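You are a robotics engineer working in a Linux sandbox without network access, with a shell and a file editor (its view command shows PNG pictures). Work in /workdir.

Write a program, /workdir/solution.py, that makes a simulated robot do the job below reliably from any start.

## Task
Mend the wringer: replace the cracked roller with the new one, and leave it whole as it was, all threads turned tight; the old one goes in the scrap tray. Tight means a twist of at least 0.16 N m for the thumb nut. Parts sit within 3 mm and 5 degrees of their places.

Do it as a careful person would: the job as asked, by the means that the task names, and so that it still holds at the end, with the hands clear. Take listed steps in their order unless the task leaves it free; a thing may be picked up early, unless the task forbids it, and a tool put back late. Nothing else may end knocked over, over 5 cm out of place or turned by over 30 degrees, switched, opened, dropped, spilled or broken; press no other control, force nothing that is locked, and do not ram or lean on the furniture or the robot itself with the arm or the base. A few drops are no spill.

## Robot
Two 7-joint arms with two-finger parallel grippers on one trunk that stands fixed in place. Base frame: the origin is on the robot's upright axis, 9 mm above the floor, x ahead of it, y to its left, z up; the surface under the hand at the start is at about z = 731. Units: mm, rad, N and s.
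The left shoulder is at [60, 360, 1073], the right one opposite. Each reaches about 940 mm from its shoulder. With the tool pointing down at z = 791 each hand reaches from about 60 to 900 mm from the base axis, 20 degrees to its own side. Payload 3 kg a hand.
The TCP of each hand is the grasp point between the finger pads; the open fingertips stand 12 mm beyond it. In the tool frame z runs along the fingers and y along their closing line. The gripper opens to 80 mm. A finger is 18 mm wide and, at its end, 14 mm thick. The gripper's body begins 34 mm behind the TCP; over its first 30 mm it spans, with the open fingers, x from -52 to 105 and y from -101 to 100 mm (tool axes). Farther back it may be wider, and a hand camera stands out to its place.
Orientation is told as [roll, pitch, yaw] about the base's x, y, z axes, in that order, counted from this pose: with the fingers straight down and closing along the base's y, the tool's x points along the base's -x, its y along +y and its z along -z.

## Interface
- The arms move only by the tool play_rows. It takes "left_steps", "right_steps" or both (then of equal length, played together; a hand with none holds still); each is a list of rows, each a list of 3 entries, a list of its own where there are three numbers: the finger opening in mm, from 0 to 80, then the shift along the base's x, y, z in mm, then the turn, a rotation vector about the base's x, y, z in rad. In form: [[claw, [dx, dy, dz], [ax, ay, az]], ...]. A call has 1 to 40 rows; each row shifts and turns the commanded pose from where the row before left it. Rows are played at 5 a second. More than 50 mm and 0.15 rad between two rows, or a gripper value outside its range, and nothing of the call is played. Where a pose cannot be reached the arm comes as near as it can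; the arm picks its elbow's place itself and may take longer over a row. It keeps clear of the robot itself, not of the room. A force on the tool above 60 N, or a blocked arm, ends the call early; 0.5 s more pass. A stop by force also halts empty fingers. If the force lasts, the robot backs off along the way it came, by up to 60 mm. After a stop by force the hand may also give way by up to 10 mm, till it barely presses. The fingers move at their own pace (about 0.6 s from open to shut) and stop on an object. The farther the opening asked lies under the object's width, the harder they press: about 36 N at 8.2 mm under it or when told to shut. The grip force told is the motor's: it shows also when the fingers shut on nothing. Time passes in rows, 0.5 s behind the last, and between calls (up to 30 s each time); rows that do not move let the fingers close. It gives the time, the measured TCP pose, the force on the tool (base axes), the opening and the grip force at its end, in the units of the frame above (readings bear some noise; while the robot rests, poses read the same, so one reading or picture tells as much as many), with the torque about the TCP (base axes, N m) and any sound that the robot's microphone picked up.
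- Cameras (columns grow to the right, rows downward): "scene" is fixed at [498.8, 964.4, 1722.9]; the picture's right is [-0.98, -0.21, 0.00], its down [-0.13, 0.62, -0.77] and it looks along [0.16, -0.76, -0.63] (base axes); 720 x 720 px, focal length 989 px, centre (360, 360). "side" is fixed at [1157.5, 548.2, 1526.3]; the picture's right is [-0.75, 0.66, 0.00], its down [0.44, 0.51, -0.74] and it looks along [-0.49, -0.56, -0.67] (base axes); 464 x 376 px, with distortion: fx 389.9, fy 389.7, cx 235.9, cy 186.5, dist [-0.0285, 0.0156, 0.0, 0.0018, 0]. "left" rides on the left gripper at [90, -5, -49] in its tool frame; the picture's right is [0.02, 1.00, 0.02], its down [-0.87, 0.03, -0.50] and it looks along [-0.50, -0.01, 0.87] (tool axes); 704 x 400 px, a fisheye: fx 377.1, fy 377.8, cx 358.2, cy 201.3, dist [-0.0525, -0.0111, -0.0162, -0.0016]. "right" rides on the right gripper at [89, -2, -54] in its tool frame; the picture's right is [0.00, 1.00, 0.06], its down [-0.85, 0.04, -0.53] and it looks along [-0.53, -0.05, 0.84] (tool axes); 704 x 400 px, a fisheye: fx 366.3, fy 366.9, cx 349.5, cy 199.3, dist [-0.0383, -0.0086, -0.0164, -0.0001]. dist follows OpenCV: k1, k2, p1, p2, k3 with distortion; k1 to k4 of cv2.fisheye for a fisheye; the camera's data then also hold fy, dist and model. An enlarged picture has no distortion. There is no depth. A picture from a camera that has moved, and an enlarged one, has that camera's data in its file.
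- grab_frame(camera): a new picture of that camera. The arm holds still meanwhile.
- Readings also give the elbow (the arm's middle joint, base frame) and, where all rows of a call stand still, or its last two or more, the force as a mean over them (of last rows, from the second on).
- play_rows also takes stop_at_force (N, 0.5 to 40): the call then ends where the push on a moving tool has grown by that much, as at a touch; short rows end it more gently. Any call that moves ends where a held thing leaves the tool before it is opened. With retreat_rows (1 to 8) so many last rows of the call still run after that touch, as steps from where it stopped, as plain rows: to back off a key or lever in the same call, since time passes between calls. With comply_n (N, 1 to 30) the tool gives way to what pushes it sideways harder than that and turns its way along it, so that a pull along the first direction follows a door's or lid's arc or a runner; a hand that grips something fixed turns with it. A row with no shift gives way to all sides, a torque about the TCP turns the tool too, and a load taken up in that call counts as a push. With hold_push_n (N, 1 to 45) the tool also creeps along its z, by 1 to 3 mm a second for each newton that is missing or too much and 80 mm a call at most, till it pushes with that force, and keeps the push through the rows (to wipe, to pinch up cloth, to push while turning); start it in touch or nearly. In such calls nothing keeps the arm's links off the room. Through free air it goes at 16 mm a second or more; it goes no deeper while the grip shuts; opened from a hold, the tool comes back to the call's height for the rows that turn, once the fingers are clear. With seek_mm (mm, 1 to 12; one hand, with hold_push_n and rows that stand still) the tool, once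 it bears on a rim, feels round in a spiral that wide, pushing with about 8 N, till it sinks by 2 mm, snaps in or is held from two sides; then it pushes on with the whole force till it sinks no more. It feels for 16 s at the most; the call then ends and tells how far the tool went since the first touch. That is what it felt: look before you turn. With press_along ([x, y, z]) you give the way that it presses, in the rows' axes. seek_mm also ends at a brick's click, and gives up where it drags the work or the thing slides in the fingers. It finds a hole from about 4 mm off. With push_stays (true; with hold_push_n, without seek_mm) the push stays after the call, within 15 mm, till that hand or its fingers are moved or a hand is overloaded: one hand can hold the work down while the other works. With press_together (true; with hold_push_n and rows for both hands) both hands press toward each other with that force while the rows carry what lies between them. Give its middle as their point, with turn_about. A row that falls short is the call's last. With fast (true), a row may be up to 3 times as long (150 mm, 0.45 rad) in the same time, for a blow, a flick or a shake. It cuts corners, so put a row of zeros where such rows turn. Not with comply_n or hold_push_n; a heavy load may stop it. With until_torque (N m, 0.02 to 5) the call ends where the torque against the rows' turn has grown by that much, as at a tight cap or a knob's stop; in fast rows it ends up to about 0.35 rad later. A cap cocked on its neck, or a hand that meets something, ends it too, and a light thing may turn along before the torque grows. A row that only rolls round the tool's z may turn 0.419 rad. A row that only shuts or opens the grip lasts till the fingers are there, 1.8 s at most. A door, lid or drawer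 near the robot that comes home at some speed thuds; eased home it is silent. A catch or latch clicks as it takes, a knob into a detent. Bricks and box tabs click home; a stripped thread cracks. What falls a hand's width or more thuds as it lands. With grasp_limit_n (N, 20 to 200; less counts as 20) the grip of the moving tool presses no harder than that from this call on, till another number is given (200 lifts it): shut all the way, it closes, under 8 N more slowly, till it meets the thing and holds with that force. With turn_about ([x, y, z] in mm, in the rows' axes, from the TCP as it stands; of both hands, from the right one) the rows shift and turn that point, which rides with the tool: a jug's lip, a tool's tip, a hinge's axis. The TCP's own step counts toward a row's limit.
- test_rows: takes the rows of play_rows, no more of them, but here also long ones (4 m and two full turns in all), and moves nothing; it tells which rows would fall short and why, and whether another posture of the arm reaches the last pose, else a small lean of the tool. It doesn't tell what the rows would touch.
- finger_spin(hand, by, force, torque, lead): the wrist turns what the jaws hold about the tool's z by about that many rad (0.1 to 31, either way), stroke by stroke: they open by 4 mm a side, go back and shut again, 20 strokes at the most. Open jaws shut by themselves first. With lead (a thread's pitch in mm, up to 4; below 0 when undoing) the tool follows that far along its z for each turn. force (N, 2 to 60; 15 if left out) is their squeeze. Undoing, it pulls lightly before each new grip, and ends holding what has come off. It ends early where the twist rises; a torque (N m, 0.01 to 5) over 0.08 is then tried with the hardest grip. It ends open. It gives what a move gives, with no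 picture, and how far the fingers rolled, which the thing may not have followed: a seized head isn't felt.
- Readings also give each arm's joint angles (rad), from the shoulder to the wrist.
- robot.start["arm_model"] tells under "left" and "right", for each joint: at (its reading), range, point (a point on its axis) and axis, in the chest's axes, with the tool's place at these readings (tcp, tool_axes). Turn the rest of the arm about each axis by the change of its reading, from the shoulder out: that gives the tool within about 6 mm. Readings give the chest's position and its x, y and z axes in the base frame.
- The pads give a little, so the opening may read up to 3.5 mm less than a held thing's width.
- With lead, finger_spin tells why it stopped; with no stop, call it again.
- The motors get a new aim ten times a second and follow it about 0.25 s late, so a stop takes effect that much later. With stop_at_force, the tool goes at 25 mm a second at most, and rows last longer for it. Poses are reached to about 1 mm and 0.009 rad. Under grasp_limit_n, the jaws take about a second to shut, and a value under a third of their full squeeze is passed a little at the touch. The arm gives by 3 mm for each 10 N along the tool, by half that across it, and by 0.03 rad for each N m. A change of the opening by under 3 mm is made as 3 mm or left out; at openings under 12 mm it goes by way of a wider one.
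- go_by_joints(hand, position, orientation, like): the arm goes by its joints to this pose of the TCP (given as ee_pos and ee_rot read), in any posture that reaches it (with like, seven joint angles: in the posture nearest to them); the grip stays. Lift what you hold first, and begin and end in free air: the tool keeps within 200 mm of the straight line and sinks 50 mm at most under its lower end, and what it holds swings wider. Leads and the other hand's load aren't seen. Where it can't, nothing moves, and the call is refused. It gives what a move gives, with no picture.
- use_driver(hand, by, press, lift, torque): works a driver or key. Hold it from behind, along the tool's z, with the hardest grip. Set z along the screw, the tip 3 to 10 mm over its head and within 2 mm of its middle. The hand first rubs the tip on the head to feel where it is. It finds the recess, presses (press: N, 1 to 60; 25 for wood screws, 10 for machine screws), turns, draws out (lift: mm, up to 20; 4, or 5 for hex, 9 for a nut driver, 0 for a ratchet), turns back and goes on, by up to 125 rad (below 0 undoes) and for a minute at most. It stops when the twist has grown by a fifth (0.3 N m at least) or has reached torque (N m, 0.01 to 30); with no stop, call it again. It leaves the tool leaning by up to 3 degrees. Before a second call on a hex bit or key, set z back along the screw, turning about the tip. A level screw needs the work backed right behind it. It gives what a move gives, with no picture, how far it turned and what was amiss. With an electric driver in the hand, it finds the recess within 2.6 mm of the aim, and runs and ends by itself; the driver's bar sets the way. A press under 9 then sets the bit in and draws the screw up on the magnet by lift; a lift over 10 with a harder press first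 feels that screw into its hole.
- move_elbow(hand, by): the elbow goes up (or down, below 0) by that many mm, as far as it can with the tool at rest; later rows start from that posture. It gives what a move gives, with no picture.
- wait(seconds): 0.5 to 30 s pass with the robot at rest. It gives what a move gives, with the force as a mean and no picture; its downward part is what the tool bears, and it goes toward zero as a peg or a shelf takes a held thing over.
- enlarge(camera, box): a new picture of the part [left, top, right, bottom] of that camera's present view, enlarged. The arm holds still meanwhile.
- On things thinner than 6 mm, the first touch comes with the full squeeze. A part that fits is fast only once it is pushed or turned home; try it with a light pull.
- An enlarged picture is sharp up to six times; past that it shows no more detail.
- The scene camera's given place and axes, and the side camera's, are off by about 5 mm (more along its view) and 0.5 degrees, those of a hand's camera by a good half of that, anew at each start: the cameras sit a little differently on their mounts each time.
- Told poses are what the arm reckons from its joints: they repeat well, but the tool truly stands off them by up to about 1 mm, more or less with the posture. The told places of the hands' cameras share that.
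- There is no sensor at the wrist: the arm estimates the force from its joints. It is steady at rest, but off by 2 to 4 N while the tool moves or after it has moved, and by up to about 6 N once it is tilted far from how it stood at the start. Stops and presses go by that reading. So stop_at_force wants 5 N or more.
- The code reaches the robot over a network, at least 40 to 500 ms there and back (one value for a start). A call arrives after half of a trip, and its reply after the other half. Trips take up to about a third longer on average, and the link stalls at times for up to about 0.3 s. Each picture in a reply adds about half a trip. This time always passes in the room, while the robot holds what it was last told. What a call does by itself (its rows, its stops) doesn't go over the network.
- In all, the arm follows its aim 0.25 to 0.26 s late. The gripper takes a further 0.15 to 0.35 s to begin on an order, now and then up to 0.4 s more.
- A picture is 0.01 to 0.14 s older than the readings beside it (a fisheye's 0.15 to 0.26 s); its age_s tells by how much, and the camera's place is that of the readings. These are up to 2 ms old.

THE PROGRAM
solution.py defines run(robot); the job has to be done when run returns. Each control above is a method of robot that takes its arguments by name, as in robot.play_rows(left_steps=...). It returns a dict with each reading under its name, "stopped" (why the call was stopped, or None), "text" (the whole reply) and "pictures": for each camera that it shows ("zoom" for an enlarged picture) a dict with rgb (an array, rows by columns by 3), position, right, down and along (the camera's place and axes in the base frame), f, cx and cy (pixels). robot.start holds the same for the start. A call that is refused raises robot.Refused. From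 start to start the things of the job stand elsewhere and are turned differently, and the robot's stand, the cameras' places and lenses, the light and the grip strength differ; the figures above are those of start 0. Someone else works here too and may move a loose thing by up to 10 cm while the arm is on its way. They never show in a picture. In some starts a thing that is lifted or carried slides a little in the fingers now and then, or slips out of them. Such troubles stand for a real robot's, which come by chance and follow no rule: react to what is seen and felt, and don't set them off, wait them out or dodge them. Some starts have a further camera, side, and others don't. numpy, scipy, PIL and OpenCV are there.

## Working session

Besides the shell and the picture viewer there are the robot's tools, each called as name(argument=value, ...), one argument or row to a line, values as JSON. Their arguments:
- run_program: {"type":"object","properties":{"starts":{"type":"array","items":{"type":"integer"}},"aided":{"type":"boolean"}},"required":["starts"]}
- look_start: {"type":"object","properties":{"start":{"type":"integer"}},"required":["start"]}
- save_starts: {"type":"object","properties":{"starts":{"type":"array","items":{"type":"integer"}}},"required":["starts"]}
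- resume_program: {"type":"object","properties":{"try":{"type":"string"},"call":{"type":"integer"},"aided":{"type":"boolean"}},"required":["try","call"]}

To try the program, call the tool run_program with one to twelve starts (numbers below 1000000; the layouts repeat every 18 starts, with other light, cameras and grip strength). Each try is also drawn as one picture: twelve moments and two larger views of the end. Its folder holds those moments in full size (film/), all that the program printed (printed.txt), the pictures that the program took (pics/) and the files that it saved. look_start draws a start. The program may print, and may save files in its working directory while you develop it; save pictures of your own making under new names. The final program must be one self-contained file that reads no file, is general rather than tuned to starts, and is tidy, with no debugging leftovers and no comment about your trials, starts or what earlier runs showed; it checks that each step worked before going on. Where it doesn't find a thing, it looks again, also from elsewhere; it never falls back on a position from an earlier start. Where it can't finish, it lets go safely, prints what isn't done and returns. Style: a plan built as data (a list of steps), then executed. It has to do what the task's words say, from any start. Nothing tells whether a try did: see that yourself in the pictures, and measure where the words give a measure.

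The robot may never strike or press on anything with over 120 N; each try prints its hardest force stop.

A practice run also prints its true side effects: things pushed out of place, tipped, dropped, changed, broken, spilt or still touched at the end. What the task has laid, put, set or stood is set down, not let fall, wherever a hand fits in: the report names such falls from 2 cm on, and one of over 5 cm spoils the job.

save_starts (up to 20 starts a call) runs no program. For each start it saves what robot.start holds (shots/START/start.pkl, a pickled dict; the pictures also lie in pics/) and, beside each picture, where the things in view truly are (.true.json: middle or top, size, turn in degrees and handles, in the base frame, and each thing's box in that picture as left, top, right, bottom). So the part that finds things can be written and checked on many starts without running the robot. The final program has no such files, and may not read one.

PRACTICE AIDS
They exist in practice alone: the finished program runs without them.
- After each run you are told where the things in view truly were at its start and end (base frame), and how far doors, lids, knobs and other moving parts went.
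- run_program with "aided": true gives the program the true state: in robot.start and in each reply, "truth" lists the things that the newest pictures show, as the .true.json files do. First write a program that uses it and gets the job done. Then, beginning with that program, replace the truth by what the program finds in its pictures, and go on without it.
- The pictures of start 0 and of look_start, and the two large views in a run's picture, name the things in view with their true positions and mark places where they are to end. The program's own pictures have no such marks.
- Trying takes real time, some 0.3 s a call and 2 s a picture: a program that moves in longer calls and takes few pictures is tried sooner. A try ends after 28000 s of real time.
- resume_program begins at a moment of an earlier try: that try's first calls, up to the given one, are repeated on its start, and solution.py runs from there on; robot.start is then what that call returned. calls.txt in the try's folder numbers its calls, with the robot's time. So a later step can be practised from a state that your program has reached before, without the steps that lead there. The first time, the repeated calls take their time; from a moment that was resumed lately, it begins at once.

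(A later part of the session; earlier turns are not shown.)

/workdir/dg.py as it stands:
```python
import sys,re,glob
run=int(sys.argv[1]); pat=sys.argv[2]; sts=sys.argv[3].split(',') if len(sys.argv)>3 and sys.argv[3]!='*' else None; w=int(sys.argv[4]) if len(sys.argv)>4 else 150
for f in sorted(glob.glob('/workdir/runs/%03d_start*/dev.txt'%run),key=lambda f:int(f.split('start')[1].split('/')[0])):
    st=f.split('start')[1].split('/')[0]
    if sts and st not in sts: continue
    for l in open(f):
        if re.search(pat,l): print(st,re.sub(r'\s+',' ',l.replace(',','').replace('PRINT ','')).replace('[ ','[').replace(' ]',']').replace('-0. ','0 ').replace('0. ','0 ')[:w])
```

```bash
cd /workdir; grep -c BUG runs/025_*/dev.txt; python dg.py 025 'PRINT|CHOOSE_GRASP|FREE_PLACE|STEP' 116 220 | tail -40
```

```text
runs/025_start113/dev.txt:0
runs/025_start114/dev.txt:0
runs/025_start115/dev.txt:0
runs/025_start116/dev.txt:0
runs/025_start117/dev.txt:0
runs/025_start118/dev.txt:0
runs/025_start119/dev.txt:0
runs/025_start120/dev.txt:0
runs/025_start121/dev.txt:0
runs/025_start122/dev.txt:0
runs/025_start123/dev.txt:0
runs/025_start124/dev.txt:0
116 STEP find wringer call 0 t None 
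116 STEP survey bench call 49 t 86.3 
116 STEP remove left nut call 58 t 98.3 
116 FREE_PLACE left nut [665. -65. 744.07 0 0 -0.61] 
116 STEP remove right nut call 127 t 240.1 
116 FREE_PLACE right nut [655. -205. 744.07 0 0 0.26] 
116 STEP remove bar call 164 t 329.4 
116 FREE_PLACE bar [735. -565. 743.1 0 0 1.26] 
116 STEP remove right block call 178 t 353.9 
116 FREE_PLACE right block [635. -135. 774.82 0 0 1.46] 
116 STEP remove left block call 192 t 376.7 
116 FREE_PLACE left block [655. 5. 774.82 0 0 1.47] 
116 remove left block: it slipped out of the fingers 
116 CHOOSE_GRASP left block right [0 4.5 -15.62 0.5 -1.94 -1.94] False 
116 remove left block: there is no room on the bench for the left block 
116 remove left block: there is no room on the bench for the left block 
116 remove left block: there is no room on the bench for the left block 
116 remove left block: there is no room on the bench for the left block 
116 remove left block: there is no room on the bench for the left block 
116 STEP stand clear call 286 t 566.4 
116 stand clear: there is no room on the bench for the left block 
116 stand clear: there is no room on the bench for the left block 
116 stand clear: there is no room on the bench for the left block 
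116 stand clear: it slipped out of the fingers 
116 Not done: remove left block scrap old roller install new roller install left block install right block install bar run down right nut run down left nut tighten left nut tighten right nut 
```

View /workdir/runs/025_start116/film.png

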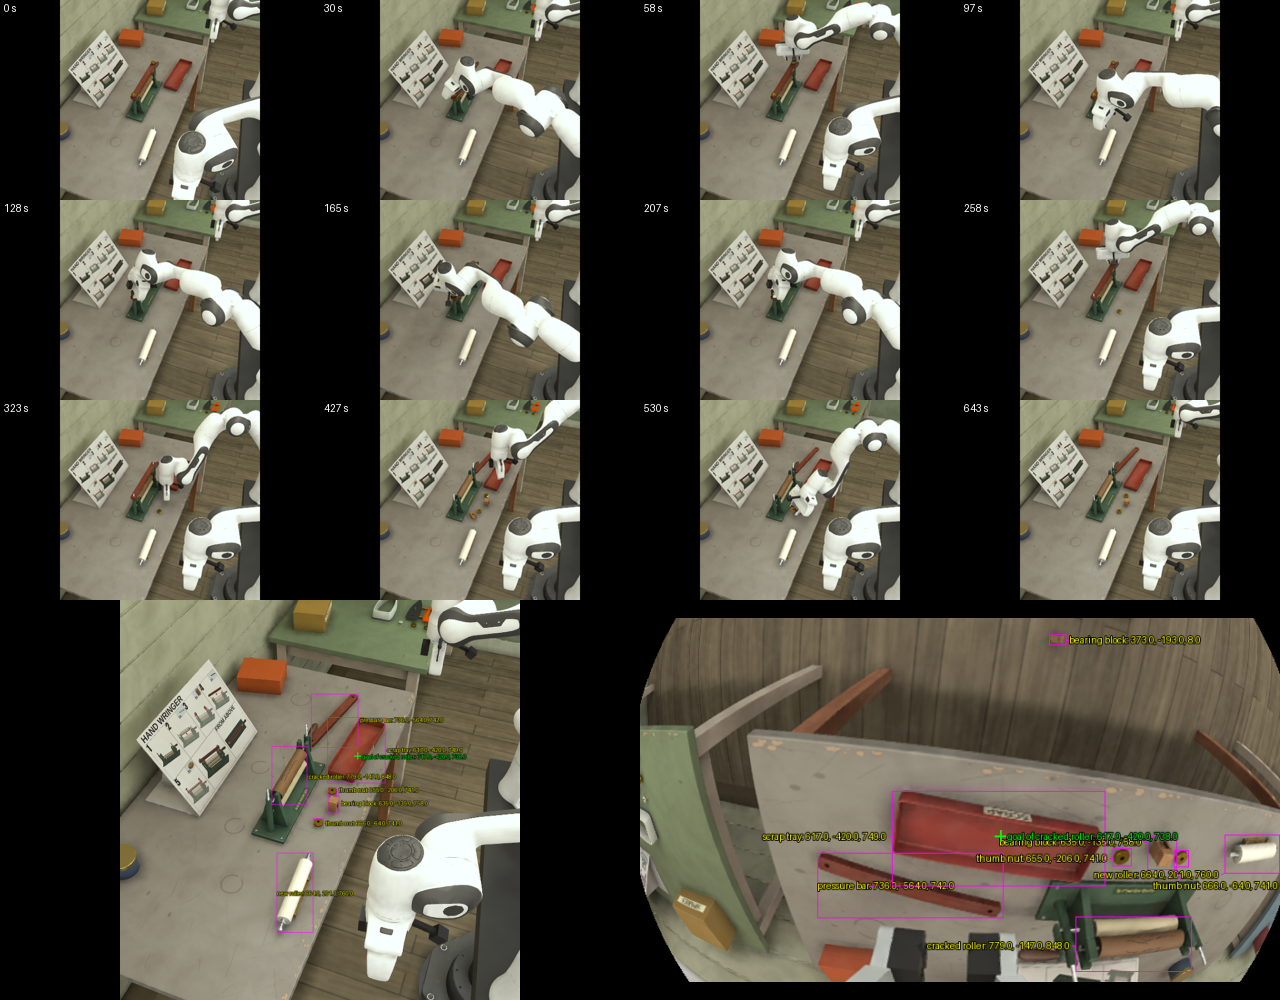

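View /workdir/runs/025_start115/film.png

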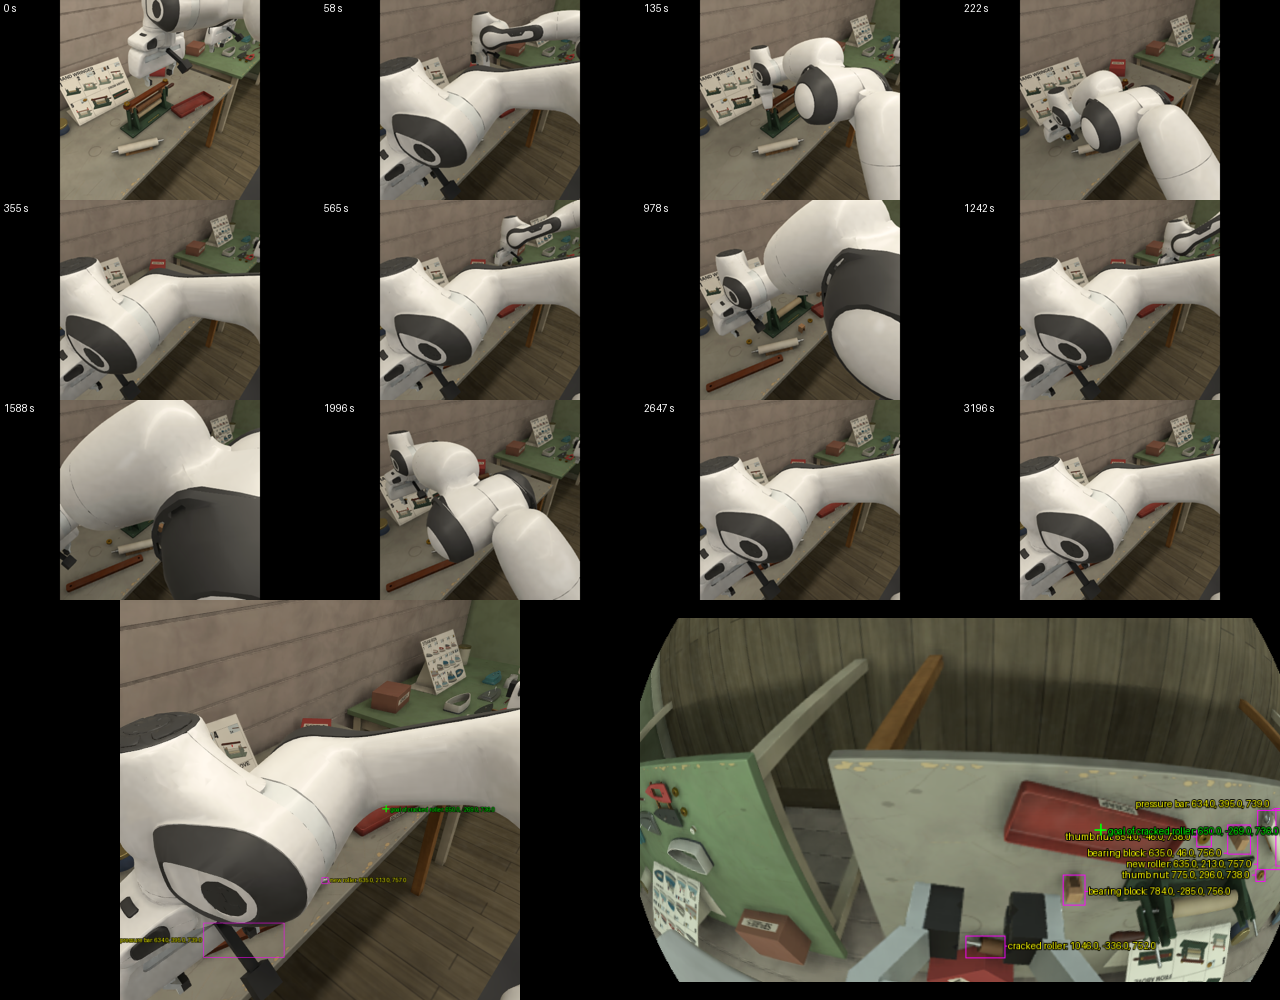

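```bash
cd /workdir && grep -n "STEP remove left block" runs/025_start116/dev.txt; awk '/STEP remove left block/{f=1} f' runs/025_start116/dev.txt | grep -v "^FIT" | cut -c1-210 | head -90
```

```text
183:STEP remove left block call 192 t 376.7
STEP remove left block call 192 t 376.7
 c193 t379.6 r 11 move [793.3, -31.4, 952.5] [-0.007, -0.349, 1.467] F [2.0, 1.2, -0.5] Tz 0.13 w 70.2 0.1 J [ 0.   1.   0.6  1.1 -0.2  1.  -1. ]
 c194 t380.8 r 1 move [793.6, -30.5, 931.7] [-0.009, -0.349, 1.467] F [3.0, 1.7, 0.3] Tz 0.04 w 43.2 0.0 J [ 0.   1.   0.6  1.1 -0.2  1.  -1. ]
 c195 t383.0 r 8 feel [792.7, -31.0, 902.9] [-0.009, -0.349, 1.467] F [2.0, 1.1, 1.1] Tz 0.11 w 43.2 0.0 J [ 0.   1.   0.6  1.1 -0.2  0.9 -1. ]
 c196 t384.9 r 2 jaws [793.0, -31.2, 903.1] [-0.01, -0.349, 1.468] F [2.8, 1.0, 1.1] Tz 0.08 w 26.4 65.2 J [ 0.   1.   0.6  1.1 -0.2  0.9 -1. ]
 c198 t387.9 r 8 feel [792.9, -31.5, 941.4] [-0.009, -0.349, 1.468] F [3.2, 0.1, -0.2] Tz -0.05 w 26.0 65.0 J [ 0.   1.   0.6  1.1 -0.2  1.  -1. ]
FREE_PLACE left block [655.     5.   774.82   0.     0.     1.47]
 c199 t391.1 r 13 move [654.9, 4.1, 820.5] [-0.007, -0.345, 1.473] F [2.6, 1.7, 0.2] Tz 0.04 w 26.0 65.0 J [-0.   0.8  0.6  1.8 -0.2  0.5 -0.9]
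 c202 t393.8 r 2 move [654.8, 2.9, 801.6] [-0.011, -0.339, 1.473] F [2.2, 1.9, -0.2] Tz 0.09 w 26.2 0.0 J [ 0.   0.9  0.5  1.7 -0.2  0.5 -0.9]
 c203 t394.3 r 12 feel [654.8, 2.8, 801.6] [-0.009, -0.337, 1.473] F [2.3, 2.0, -0.3] Tz 0.1 w 0.0 46.7 J [ 0.   0.9  0.5  1.7 -0.2  0.5 -0.9] stopped in row 1 (right hand): the held thing left the tool; the co
PRINT remove left block: it slipped out of the fingers
 c205 t396.8 r 2 jaws [654.8, 2.8, 801.6] [-0.009, -0.337, 1.473] F [2.4, 1.8, -0.4] Tz 0.1 w 14.0 0.0 J [ 0.   0.9  0.5  1.7 -0.2  0.5 -0.9]
 c206 t399.1 r 9 feel [655.1, 2.7, 840.9] [-0.009, -0.337, 1.473] F [2.6, 1.7, 0.3] Tz 0.03 w 14.0 0.0 J [-0.   0.8  0.6  1.8 -0.2  0.5 -0.9]
 c207 t402.3 r 13 move [574.8, -41.4, 1001.9] [0.004, -0.002, 0.55] F [0.8, 1.3, 0.0] Tz -0.05 w 80.0 0.2 J [ 0.1  0.3  0.5  1.9 -0.1  1.   0.1]
 c213 t426.7 r 5 move [582.9, -165.0, 1001.1] [0.002, -0.005, 0.354] F [2.3, 2.2, -0.5] Tz -0.04 w 80.0 0.2 J [-0.   0.1  0.4  2.1 -0.1  0.9  0. ]
 c219 t452.1 r 9 move [613.3, -452.8, 1001.7] [0.005, -0.002, -0.171] F [1.6, 1.4, -0.2] Tz -0.02 w 80.0 0.0 J [-0.3  0.1  0.1  2.1 -0.   0.9  0. ]
CHOOSE_GRASP left block right [  0.     4.5  -15.62   0.5   -1.94  -1.94] False
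 c223 t469.5 r 37 move [653.5, -14.4, 821.3] [0.002, 0.096, -2.422] F [2.2, 2.0, 0.9] Tz 0.0 w 70.0 0.1 J [-0.   0.8  0.6  1.7 -0.6  0.7 -3. ]
 c225 t471.3 r 1 move [654.6, -15.4, 822.0] [-0.002, 0.104, -2.423] F [3.1, 1.8, -0.3] Tz 0.15 w 70.0 0.0 J [-0.   0.8  0.6  1.7 -0.6  0.7 -3. ]
 c229 t476.4 r 13 move [690.1, -14.3, 850.6] [-0.003, 0.503, -2.408] F [3.1, 1.5, -1.7] Tz -0.01 w 63.0 0.2 J [-0.   0.8  0.5  1.8 -0.8  0.2 -2.9]
 c230 t480.0 r 15 feel [690.4, -13.9, 795.2] [-0.003, 0.503, -2.408] F [3.1, 1.7, -0.5] Tz 0.09 w 63.0 0.0 J [ 0.   0.9  0.4  1.8 -0.8  0.1 -2.9]
 c231 t482.8 r 11 feel [690.3, -14.0, 754.8] [-0.003, 0.503, -2.408] F [2.4, 0.8, 0.0] Tz -0.04 w 63.0 0.0 J [ 0.1  1.   0.3  1.7 -0.8  0.1 -2.8]
 c232 t484.5 r 2 jaws [690.1, -14.5, 754.1] [-0.005, 0.503, -2.416] F [2.2, 0.7, 0.6] Tz 0.03 w 46.4 65.0 J [ 0.1  1.   0.3  1.7 -0.8  0.1 -2.8]
 c234 t486.9 r 5 feel [689.9, -14.6, 773.6] [-0.005, 0.503, -2.416] F [1.8, 1.0, -0.7] Tz 0.01 w 46.4 64.7 J [ 0.1  0.9  0.4  1.7 -0.8  0.1 -2.8]
PRINT remove left block: there is no room on the bench for the left block
 c235 t489.8 r 9 feel [689.9, -14.4, 813.6] [-0.005, 0.503, -2.416] F [1.0, 1.0, -0.9] Tz -0.12 w 46.0 60.9 J [ 0.   0.9  0.4  1.8 -0.8  0.1 -2.9]
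 c236 t493.0 r 13 move [689.5, -13.7, 853.3] [-0.003, 0.504, -2.416] F [3.2, 0.4, -0.1] Tz -0.08 w 46.0 61.1 J [-0.   0.8  0.5  1.8 -0.7  0.2 -2.9]
 c237 t497.0 r 17 feel [690.5, -14.6, 788.2] [-0.003, 0.503, -2.416] F [1.4, -0.1, -2.3] Tz 0.06 w 46.0 61.3 J [ 0.1  0.9  0.4  1.7 -0.8  0.1 -2.8]
 c240 t500.2 r 3 move [686.0, -18.5, 764.4] [-0.008, 0.709, -2.417] F [3.2, 2.1, 3.6] Tz 0.1 w 46.0 61.4 J [ 0.3  1.   0.   1.8 -0.8 -0.3 -2.7]
 c242 t502.1 r 1 move [686.0, -18.5, 764.5] [-0.007, 0.717, -2.416] F [5.9, 4.2, 6.0] Tz 0.09 w 46.0 61.5 J [ 0.3  1.   0.   1.8 -0.8 -0.4 -2.7]
 c244 t504.0 r 1 move [686.1, -18.5, 764.4] [-0.007, 0.703, -2.424] F [6.8, 4.7, 7.7] Tz 0.0 w 46.0 61.7 J [ 0.3  1.   0.   1.8 -0.8 -0.3 -2.7]
 c246 t506.3 r 13 feel [686.0, -18.9, 764.4] [-0.007, 0.705, -2.421] F [3.9, 2.3, -2.1] Tz 0.1 w 46.0 61.3 J [ 0.3  1.   0.   1.8 -0.8 -0.3 -2.7] stopped in row 3 (right hand): the force on the tool changed by 
SET_DOWN left block 12.1
PRINT remove left block: there is no room on the bench for the left block
 c248 t510.1 r 9 feel [686.4, -18.9, 803.4] [-0.007, 0.705, -2.421] F [4.3, 0.2, -2.2] Tz -0.02 w 46.0 60.8 J [ 0.3  0.9  0.1  1.8 -0.9 -0.3 -2.6]
 c249 t513.3 r 13 move [685.1, -18.3, 843.3] [-0.007, 0.707, -2.419] F [3.8, -0.3, -0.4] Tz 0.25 w 46.0 61.1 J [ 0.2  0.8  0.2  1.8 -1.  -0.2 -2.6]
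 c250 t516.9 r 15 feel [685.0, -18.2, 787.2] [-0.007, 0.707, -2.421] F [3.9, 0.8, 0.1] Tz 0.06 w 46.0 60.7 J [ 0.3  0.9  0.   1.8 -0.9 -0.3 -2.6]
 c253 t519.9 r 3 move [685.5, -17.9, 764.4] [-0.007, 0.707, -2.421] F [2.7, 0.0, 4.7] Tz 0.18 w 46.0 61.2 J [ 0.4  1.  -0.   1.7 -0.9 -0.4 -2.6]
 c255 t521.8 r 1 move [685.4, -18.0, 764.4] [-0.007, 0.71, -2.421] F [5.7, 2.0, 7.1] Tz 0.16 w 46.0 62.2 J [ 0.4  1.  -0.   1.7 -0.9 -0.4 -2.6]
 c257 t523.7 r 1 move [685.4, -18.0, 764.3] [-0.007, 0.705, -2.41] F [2.7, 2.6, 13.1] Tz 0.27 w 46.0 60.9 J [ 0.3  1.  -0.   1.7 -0.9 -0.3 -2.6]
 c259 t526.0 r 13 feel [685.0, -19.5, 764.3] [0.0, 0.704, -2.414] F [3.8, -0.2, 1.0] Tz 0.16 w 46.0 61.5 J [ 0.4  1.  -0.   1.7 -0.9 -0.4 -2.6] stopped in row 3 (right hand): the force on the tool changed by as
SET_DOWN left block 12.1
PRINT remove left block: there is no room on the bench for the left block
 c261 t529.8 r 9 feel [685.0, -20.2, 804.0] [-0.002, 0.698, -2.417] F [3.7, 1.4, -1.8] Tz 0.1 w 45.8 61.5 J [ 0.3  0.9  0.1  1.8 -1.  -0.3 -2.5]
 c262 t533.0 r 13 move [685.4, -20.0, 843.4] [-0.002, 0.698, -2.415] F [2.3, 3.2, -0.8] Tz -0.09 w 45.8 61.6 J [ 0.2  0.8  0.2  1.8 -1.  -0.2 -2.5]
 c263 t536.5 r 15 feel [685.0, -19.5, 787.1] [-0.002, 0.698, -2.417] F [3.0, 1.5, 0.8] Tz 0.03 w 45.8 61.4 J [ 0.3  0.9 -0.   1.8 -1.  -0.3 -2.5]
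 c266 t539.6 r 3 move [685.3, -19.9, 764.2] [-0.004, 0.698, -2.417] F [3.0, 0.1, 3.4] Tz 0.09 w 46.0 61.3 J [ 0.4  1.  -0.1  1.7 -0.9 -0.4 -2.5]
 c268 t541.6 r 1 move [685.2, -19.0, 764.4] [-0.007, 0.704, -2.421] F [2.4, -1.1, 7.3] Tz 0.15 w 46.0 61.2 J [ 0.4  1.  -0.1  1.7 -0.9 -0.4 -2.5]
 c270 t543.5 r 1 move [685.6, -18.6, 764.4] [-0.005, 0.703, -2.421] F [0.3, -2.8, 10.8] Tz 0.24 w 46.0 60.6 J [ 0.4  1.  -0.1  1.7 -0.9 -0.4 -2.5]
 c272 t545.7 r 13 feel [685.3, -18.9, 764.2] [-0.007, 0.705, -2.412] F [3.9, -0.2, 1.7] Tz 0.12 w 46.0 60.9 J [ 0.4  1.  -0.1  1.7 -0.9 -0.4 -2.5] stopped in row 3 (right hand): the force on the tool changed by
SET_DOWN left block 11.8
PRINT remove left block: there is no room on the bench for the left block
 c274 t549.5 r 9 feel [684.8, -19.2, 804.3] [-0.005, 0.705, -2.41] F [4.4, 3.1, -0.7] Tz -0.05 w 46.0 61.2 J [ 0.3  0.9  0.   1.8 -1.  -0.3 -2.5]
 c275 t552.7 r 13 move [685.4, -18.8, 843.5] [-0.003, 0.705, -2.419] F [3.4, 1.2, 1.0] Tz 0.05 w 46.0 60.9 J [ 0.2  0.8  0.2  1.8 -1.2 -0.2 -2.4]
 c276 t556.3 r 15 feel [685.0, -18.4, 787.2] [-0.005, 0.705, -2.419] F [3.3, 0.5, 0.8] Tz 0.09 w 46.0 61.8 J [ 0.4  0.9 -0.1  1.7 -1.  -0.3 -2.4]
 c279 t559.3 r 3 move [684.9, -19.0, 764.2] [-0.007, 0.705, -2.421] F [2.2, 0.6, 3.3] Tz 0.18 w 46.0 61.2 J [ 0.4  1.  -0.1  1.7 -1.  -0.4 -2.4]
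 c281 t561.2 r 1 move [685.1, -18.9, 764.2] [-0.007, 0.707, -2.421] F [0.9, -0.2, 8.5] Tz 0.12 w 46.0 61.2 J [ 0.4  1.  -0.1  1.7 -1.  -0.4 -2.4]
 c283 t563.1 r 1 move [685.3, -18.5, 764.2] [-0.003, 0.707, -2.41] F [2.1, 0.3, 9.0] Tz 0.13 w 46.0 61.3 J [ 0.4  1.  -0.1  1.7 -1.  -0.4 -2.4]
 c285 t565.4 r 13 feel [685.4, -18.6, 764.1] [-0.005, 0.702, -2.419] F [2.1, 0.4, 1.2] Tz 0.08 w 46.0 61.3 J [ 0.4  1.  -0.1  1.7 -1.  -0.4 -2.4] stopped in row 3 (right hand): the force on the tool changed by 
SET_DOWN left block 11.8
PRINT remove left block: there is no room on the bench for the left block
STEP stand clear call 286 t 566.4
 c287 t569.1 r 9 feel [684.7, -19.2, 803.3] [-0.005, 0.702, -2.419] F [2.1, 0.8, -1.7] Tz -0.11 w 46.0 61.3 J [ 0.3  0.9 -0.   1.7 -1.1 -0.3 -2.4]
 c288 t572.3 r 13 move [684.9, -19.8, 843.0] [-0.005, 0.702, -2.419] F [3.7, 1.1, -0.5] Tz 0.08 w 46.0 61.3 J [ 0.1  0.8  0.2  1.8 -1.3 -0.2 -2.3]
 c289 t575.9 r 15 feel [685.2, -19.1, 787.4] [-0.005, 0.702, -2.419] F [3.4, 2.5, 0.1] Tz -0.01 w 46.0 61.1 J [ 0.4  0.9 -0.1  1.7 -1.1 -0.4 -2.3]
 c292 t578.9 r 3 move [685.4, -20.1, 764.2] [-0.005, 0.73, -2.416] F [2.3, -0.4, 6.9] Tz 0.1 w 46.0 61.1 J [ 0.5  1.  -0.2  1.7 -1.  -0.4 -2.4]
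 c294 t580.8 r 1 move [685.3, -19.9, 764.2] [-0.006, 0.733, -2.416] F [0.7, -2.3, 13.5] Tz 0.0 w 46.0 61.8 J [ 0.5  1.  -0.2  1.7 -0.9 -0.4 -2.4]
 c296 t582.7 r 1 move [685.3, -19.3, 764.1] [-0.007, 0.735, -2.415] F [4.2, -4.5, 19.8] Tz 0.15 w 46.0 61.7 J [ 0.5  1.  -0.2  1.7 -0.9 -0.4 -2.4]
 c298 t585.0 r 13 feel [685.0, -18.4, 763.8] [-0.009, 0.729, -2.423] F [2.4, 1.3, -0.5] Tz 0.0 w 46.0 61.1 J [ 0.5  1.  -0.2  1.7 -0.9 -0.4 -2.4] stopped in row 3 (right hand): the force on the tool changed by 
SET_DOWN left block 13.0
PRINT stand clear: there is no room on the bench for the left block
 c300 t588.7 r 9 feel [684.2, -18.3, 803.2] [-0.004, 0.721, -2.423] F [4.2, 0.6, -2.1] Tz 0.07 w 46.0 61.2 J [ 0.4  0.9 -0.1  1.7 -1.1 -0.4 -2.3]
 c301 t592.0 r 13 move [684.3, -18.2, 841.1] [-0.005, 0.723, -2.421] F [3.8, -0.1, -0.1] Tz 0.09 w 46.0 61.6 J [ 0.3  0.8  0.   1.8 -1.2 -0.3 -2.2]
 c302 t595.5 r 15 feel [683.7, -18.5, 785.3] [-0.005, 0.723, -2.422] F [4.7, -0.1, -1.3] Tz 0.18 w 46.0 61.4 J [ 0.5  0.9 -0.2  1.7 -1.  -0.4 -2.3]
 c305 t598.5 r 3 move [683.7, -18.1, 763.7] [-0.007, 0.724, -2.422] F [3.5, 0.8, 4.2] Tz 0.13 w 46.0 61.6 J [ 0.5  1.  -0.2  1.7 -1.  -0.4 -2.3]
 c307 t600.4 r 1 move [684.2, -18.4, 763.8] [-0.009, 0.735, -2.423] F [-2.6, 1.1, 14.3] Tz 0.03 w 46.0 61.9 J [ 0.5  1.  -0.2  1.7 -1.  -0.5 -2.4]
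 c309 t602.3 r 1 move [684.8, -18.5, 763.8] [-0.009, 0.733, -2.417] F [4.6, 2.0, 16.4] Tz 0.09 w 46.0 61.1 J [ 0.5  1.  -0.2  1.7 -1.  -0.5 -2.4]
 c311 t604.6 r 13 feel [685.8, -19.5, 763.4] [0.0, 0.729, -2.412] F [4.1, 0.9, 1.0] Tz 0.06 w 46.0 61.4 J [ 0.5  1.  -0.2  1.7 -1.  -0.5 -2.4] stopped in row 3 (right hand): the force on the tool changed by as 
SET_DOWN left block 13.1
PRINT stand clear: there is no room on the bench for the left block
 c313 t608.5 r 9 feel [685.5, -21.1, 803.4] [0.01, 0.724, -2.405] F [5.4, 0.3, 0.3] Tz 0.1 w 46.0 61.5 J [ 0.5  0.9 -0.2  1.7 -1.1 -0.4 -2.3]
 c314 t611.7 r 13 move [685.4, -20.2, 841.5] [0.0, 0.731, -2.415] F [3.3, 1.1, -0.1] Tz 0.08 w 45.6 59.3 J [ 0.3  0.8 -0.   1.8 -1.2 -0.3 -2.2]
 c315 t615.3 r 15 feel [684.6, -20.1, 785.7] [0.0, 0.729, -2.414] F [3.1, 1.1, -1.1] Tz 0.08 w 45.6 58.9 J [ 0.5  0.9 -0.2  1.7 -1.  -0.4 -2.3]
 c318 t618.2 r 2 move [683.4, -19.9, 767.7] [-0.005, 0.773, -2.416] F [-1.2, -2.6, 7.6] Tz 0.14 w 45.6 59.3 J [ 0.6  1.  -0.3  1.7 -0.9 -0.5 -2.4]
 c320 t620.1 r 1 move [684.6, -19.3, 767.0] [-0.014, 0.785, -2.419] F [-0.9, -3.0, 16.3] Tz 0.27 w 45.6 59.1 J [ 0.5  1.  -0.3  1.7 -0.8 -0.5 -2.4]
 c322 t621.9 r 1 move [686.1, -18.3, 765.7] [-0.012, 0.784, -2.423] F [1.7, -0.3, 21.1] Tz 0.19 w 45.6 59.5 J [ 0.5  1.  -0.3  1.7 -0.8 -0.5 -2.4]
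 c324 t624.3 r 13 feel [685.6, -18.3, 765.2] [-0.005, 0.787, -2.422] F [2.1, 0.3, -1.2] Tz 0.08 w 45.8 60.4 J [ 0.6  1.  -0.3  1.7 -0.8 -0.5 -2.5] stopped in row 4 (right hand): the force on the tool changed by
SET_DOWN left block 13.2
PRINT stand clear: there is no room on the bench for the left block
 c326 t628.1 r 9 feel [685.8, -18.9, 804.1] [-0.005, 0.789, -2.424] F [2.0, 1.3, 0.2] Tz -0.1 w 45.8 60.5 J [ 0.5  0.9 -0.3  1.8 -0.9 -0.5 -2.4]
```

```bash
cd /workdir && awk '/STEP scrap old roller/{f=1} f' runs/025_start115/dev.txt | cut -c1-230 | head -40
```

```text
STEP scrap old roller call 197 t 455.4
 c198 t460.3 l 17 move [399.4, 470.0, 1083.0] [-0.002, -0.002, -0.003] F [-0.4, -0.1, 0.2] Tz -0.1 w 41.6 0.1 J [-0.4 -0.6  0.   2.6  0.   1.1 -0.3]
 c199 t465.6 r 20 move [774.3, 13.5, 906.9] [-0.263, 0.077, 1.616] F [0.0, -2.6, -0.7] Tz -0.05 w 69.5 0.1 J [ 0.3  0.9  0.3  1.1 -0.5  0.9 -0.9]
 c200 t467.0 r 3 feel [774.3, 13.8, 899.0] [-0.263, 0.077, 1.616] F [1.8, -0.7, -0.7] Tz 0.02 w 69.5 0.0 J [ 0.3  1.   0.3  1.1 -0.6  0.9 -0.9]
 c201 t468.6 r 1 move [774.4, 13.4, 905.0] [-0.263, 0.077, 1.616] F [1.4, -1.0, -1.5] Tz -0.03 w 55.7 0.0 J [ 0.3  1.   0.3  1.1 -0.5  0.9 -0.9]
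 c202 t472.4 r 15 feel [774.6, 12.7, 849.5] [-0.263, 0.077, 1.616] F [1.9, -0.5, -1.7] Tz -0.19 w 55.7 0.1 J [ 0.3  1.   0.3  1.1 -0.6  0.9 -0.8]
 c203 t474.9 r 2 jaws [774.5, 12.7, 849.5] [-0.263, 0.077, 1.616] F [2.0, -1.2, -1.7] Tz -0.18 w 38.7 65.3 J [ 0.3  1.   0.3  1.1 -0.6  0.9 -0.8]
FIT 24 check_grip old roller q=0.91 d=[-0.   -0.26  0.6 ] [ 0.   -0.    0.37] at [775.32  13.29 847.32]  0.3s
 c205 t479.4 r 10 feel [775.0, 13.7, 898.6] [-0.264, 0.077, 1.618] F [1.2, -0.7, -5.8] Tz -0.14 w 38.7 65.4 J [ 0.3  1.   0.3  1.1 -0.5  0.9 -0.9]
 c206 t483.3 r 10 move [649.8, -269.5, 990.9] [-0.717, -0.005, 1.616] F [2.0, -1.1, -3.6] Tz -0.04 w 38.7 64.6 J [ 0.1  0.2 -0.1  2.3 -1.4 -0.  -0.2]
FIT 25 fit_lying tray q=0.42 d=[ 5.85 -0.24  0.  ] [ 0.   0.  -0.5] at [ 656.03 -244.23  732.4 ]  0.7s
FIT 26 fit_lying tray q=0.08 d=[15.87 -0.57  0.  ] [ 0.   0.  -0.3] at [ 642.72 -334.35  732.4 ]  0.6s
FIT 27 fit_lying tray q=0.11 d=[-0.02 -7.83  0.  ] [ 0.    0.   -1.38] at [ 672.76 -151.08  732.4 ]  0.6s
 c209 t490.1 r 9 move [665.5, 5.9, 991.3] [-0.722, -0.002, 1.616] F [1.0, -2.2, -5.0] Tz 0.03 w 38.7 64.8 J [ 0.4  0.4  0.2  1.9 -1.2  0.4 -0.1]
 c212 t495.4 r 10 move [758.2, -318.8, 991.4] [-0.722, -0.002, 1.614] F [0.2, -0.6, -6.2] Tz -0.19 w 38.7 64.5 J [-0.3  0.4  0.3  2.  -0.9  0.  -0.8]
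FIT 28 fit_lying tray q=0.21 d=[-27.67   3.38   0.  ] [ 0.    0.   -1.99] at [ 647.89 -271.95  732.4 ]  0.5s
FIT 29 fit_lying tray q=0.03 d=[-24.02   4.23   0.  ] [ 0.    0.   -1.12] at [ 662.54 -168.22  732.4 ]  0.5s
FIT 30 fit_lying tray q=0.13 d=[-2.71 -0.13  0.  ] [ 0.    0.   -0.36] at [ 639.76 -347.71  732.4 ]  0.6s
 c215 t501.7 r 8 move [774.1, -548.1, 990.6] [-0.722, 0.0, 1.614] F [0.6, -0.3, -4.5] Tz -0.26 w 38.7 64.8 J [-1.   0.7  0.8  1.9 -0.6  0.1 -1.5]
 c218 t506.7 r 11 move [901.7, -302.3, 991.7] [-0.722, -0.002, 1.616] F [0.2, 0.0, -0.9] Tz -0.2 w 0.0 32.0 J [-0.3  0.8  0.4  1.4 -0.7  0.3 -1.1] heard: thud stopped in row 8 (right hand): the held thing left the tool; the comman
PRINT scrap old roller: it slipped out of the fingers
 c220 t509.7 r 2 jaws [901.6, -302.7, 991.3] [-0.721, -0.002, 1.614] F [0.4, -2.5, 0.5] Tz -0.01 w 14.1 0.1 J [-0.3  0.8  0.4  1.4 -0.7  0.3 -1.1]
 c221 t512.4 r 9 feel [901.7, -302.6, 1031.3] [-0.721, -0.002, 1.614] F [0.8, -1.0, -1.6] Tz -0.23 w 14.1 0.0 J [-0.3  0.8  0.5  1.4 -0.7  0.4 -1.1]
 c222 t518.1 r 18 move [764.0, -299.3, 974.7] [0.002, 0.0, 0.066] F [0.7, -1.9, -1.6] Tz -0.03 w 79.9 0.0 J [-0.1  0.6  0.3  1.5 -0.2  1.1  0.1]
 c224 t520.4 r 1 move [763.4, -298.5, 976.0] [0.002, -0.002, 0.068] F [2.7, -1.4, 0.3] Tz -0.05 w 79.9 0.0 J [-0.1  0.6  0.3  1.5 -0.2  1.1  0.1]
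FIT 31 fit_lying old roller q=0.10 d=[22.54 -7.17  0.  ] [ 0.    0.   -8.52] at [866.12 -67.16 752.1 ]  0.5s
FIT 32 fit_lying old roller q=0.14 d=[ 2.   -1.68 -5.13] [0.01 0.96 0.31] at [868.   -65.33 746.97]  1.5s
FIT 33 fit_lying old roller q=0.05 d=[23.24 -7.61 -3.75] [-0.68  0.   -4.19] at [856.3  -78.48 767.45]  0.6s
FIT 34 fit_lying old roller q=0.09 d=[ 8.42 -2.85 -4.56] [-0.07  2.2  -0.55] at [859.4  -69.52 764.3 ]  1.7s
FIT 35 fit_lying old roller q=0.09 d=[ 8.38 10.86  1.35] [-0.03 -0.    0.18] at [838.54 -94.37 767.45]  0.6s
FIT 36 fit_lying old roller q=0.06 d=[8.14 7.59 7.93] [-0.04  0.52  0.26] at [830.5  -85.45 773.98]  1.6s
FIT 37 fit_lying old roller q=0.05 d=[-5.87 -4.46  1.95] [-0.03  0.   -0.11] at [ 844.9  -119.94  781.92]  0.6s
FIT 38 fit_lying old roller q=0.05 d=[-0.1  -3.02 -6.24] [ 0.42 -1.76  1.23] at [ 847.83 -117.94  775.96]  1.6s
FIT 39 fit_lying old roller q=0.09 d=[19.74 14.61  6.54] [ 2.4  -0.   -7.26] at [824.61 -93.87 781.92]  0.6s
FIT 40 fit_lying old roller q=0.09 d=[ 1.65 -0.53 -0.77] [ 0.05  0.5  -0.15] at [825.25 -92.6  780.67]  1.8s
FIT 41 fit_lying old roller q=0.05 d=[14.07 -8.56 -7.32] [2.9  0.   5.57] at [ 837.17 -110.8   798.18]  0.6s
FIT 42 fit_lying old roller q=0.04 d=[-3.46 -1.57 -2.63] [ 0.35 -0.83  0.68] at [ 839.   -112.39  794.24]  1.6s
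FIT 43 fit_lying old roller q=0.06 d=[16.91 20.38  8.8 ] [ 1.58 -0.   -3.03] at [ 808.11 -108.93  798.18]  0.5s
FIT 44 fit_lying old roller q=0.05 d=[ 4.03 -1.64 -3.25] [-0.55  0.46  1.07] at [ 809.78 -106.89  793.43]  1.7s
FIT 45 fit_lying old roller q=0.04 d=[-6.1  -7.03  4.54] [1.09 0.   1.46] at [ 825.25 -148.17  815.41]  0.6s
```

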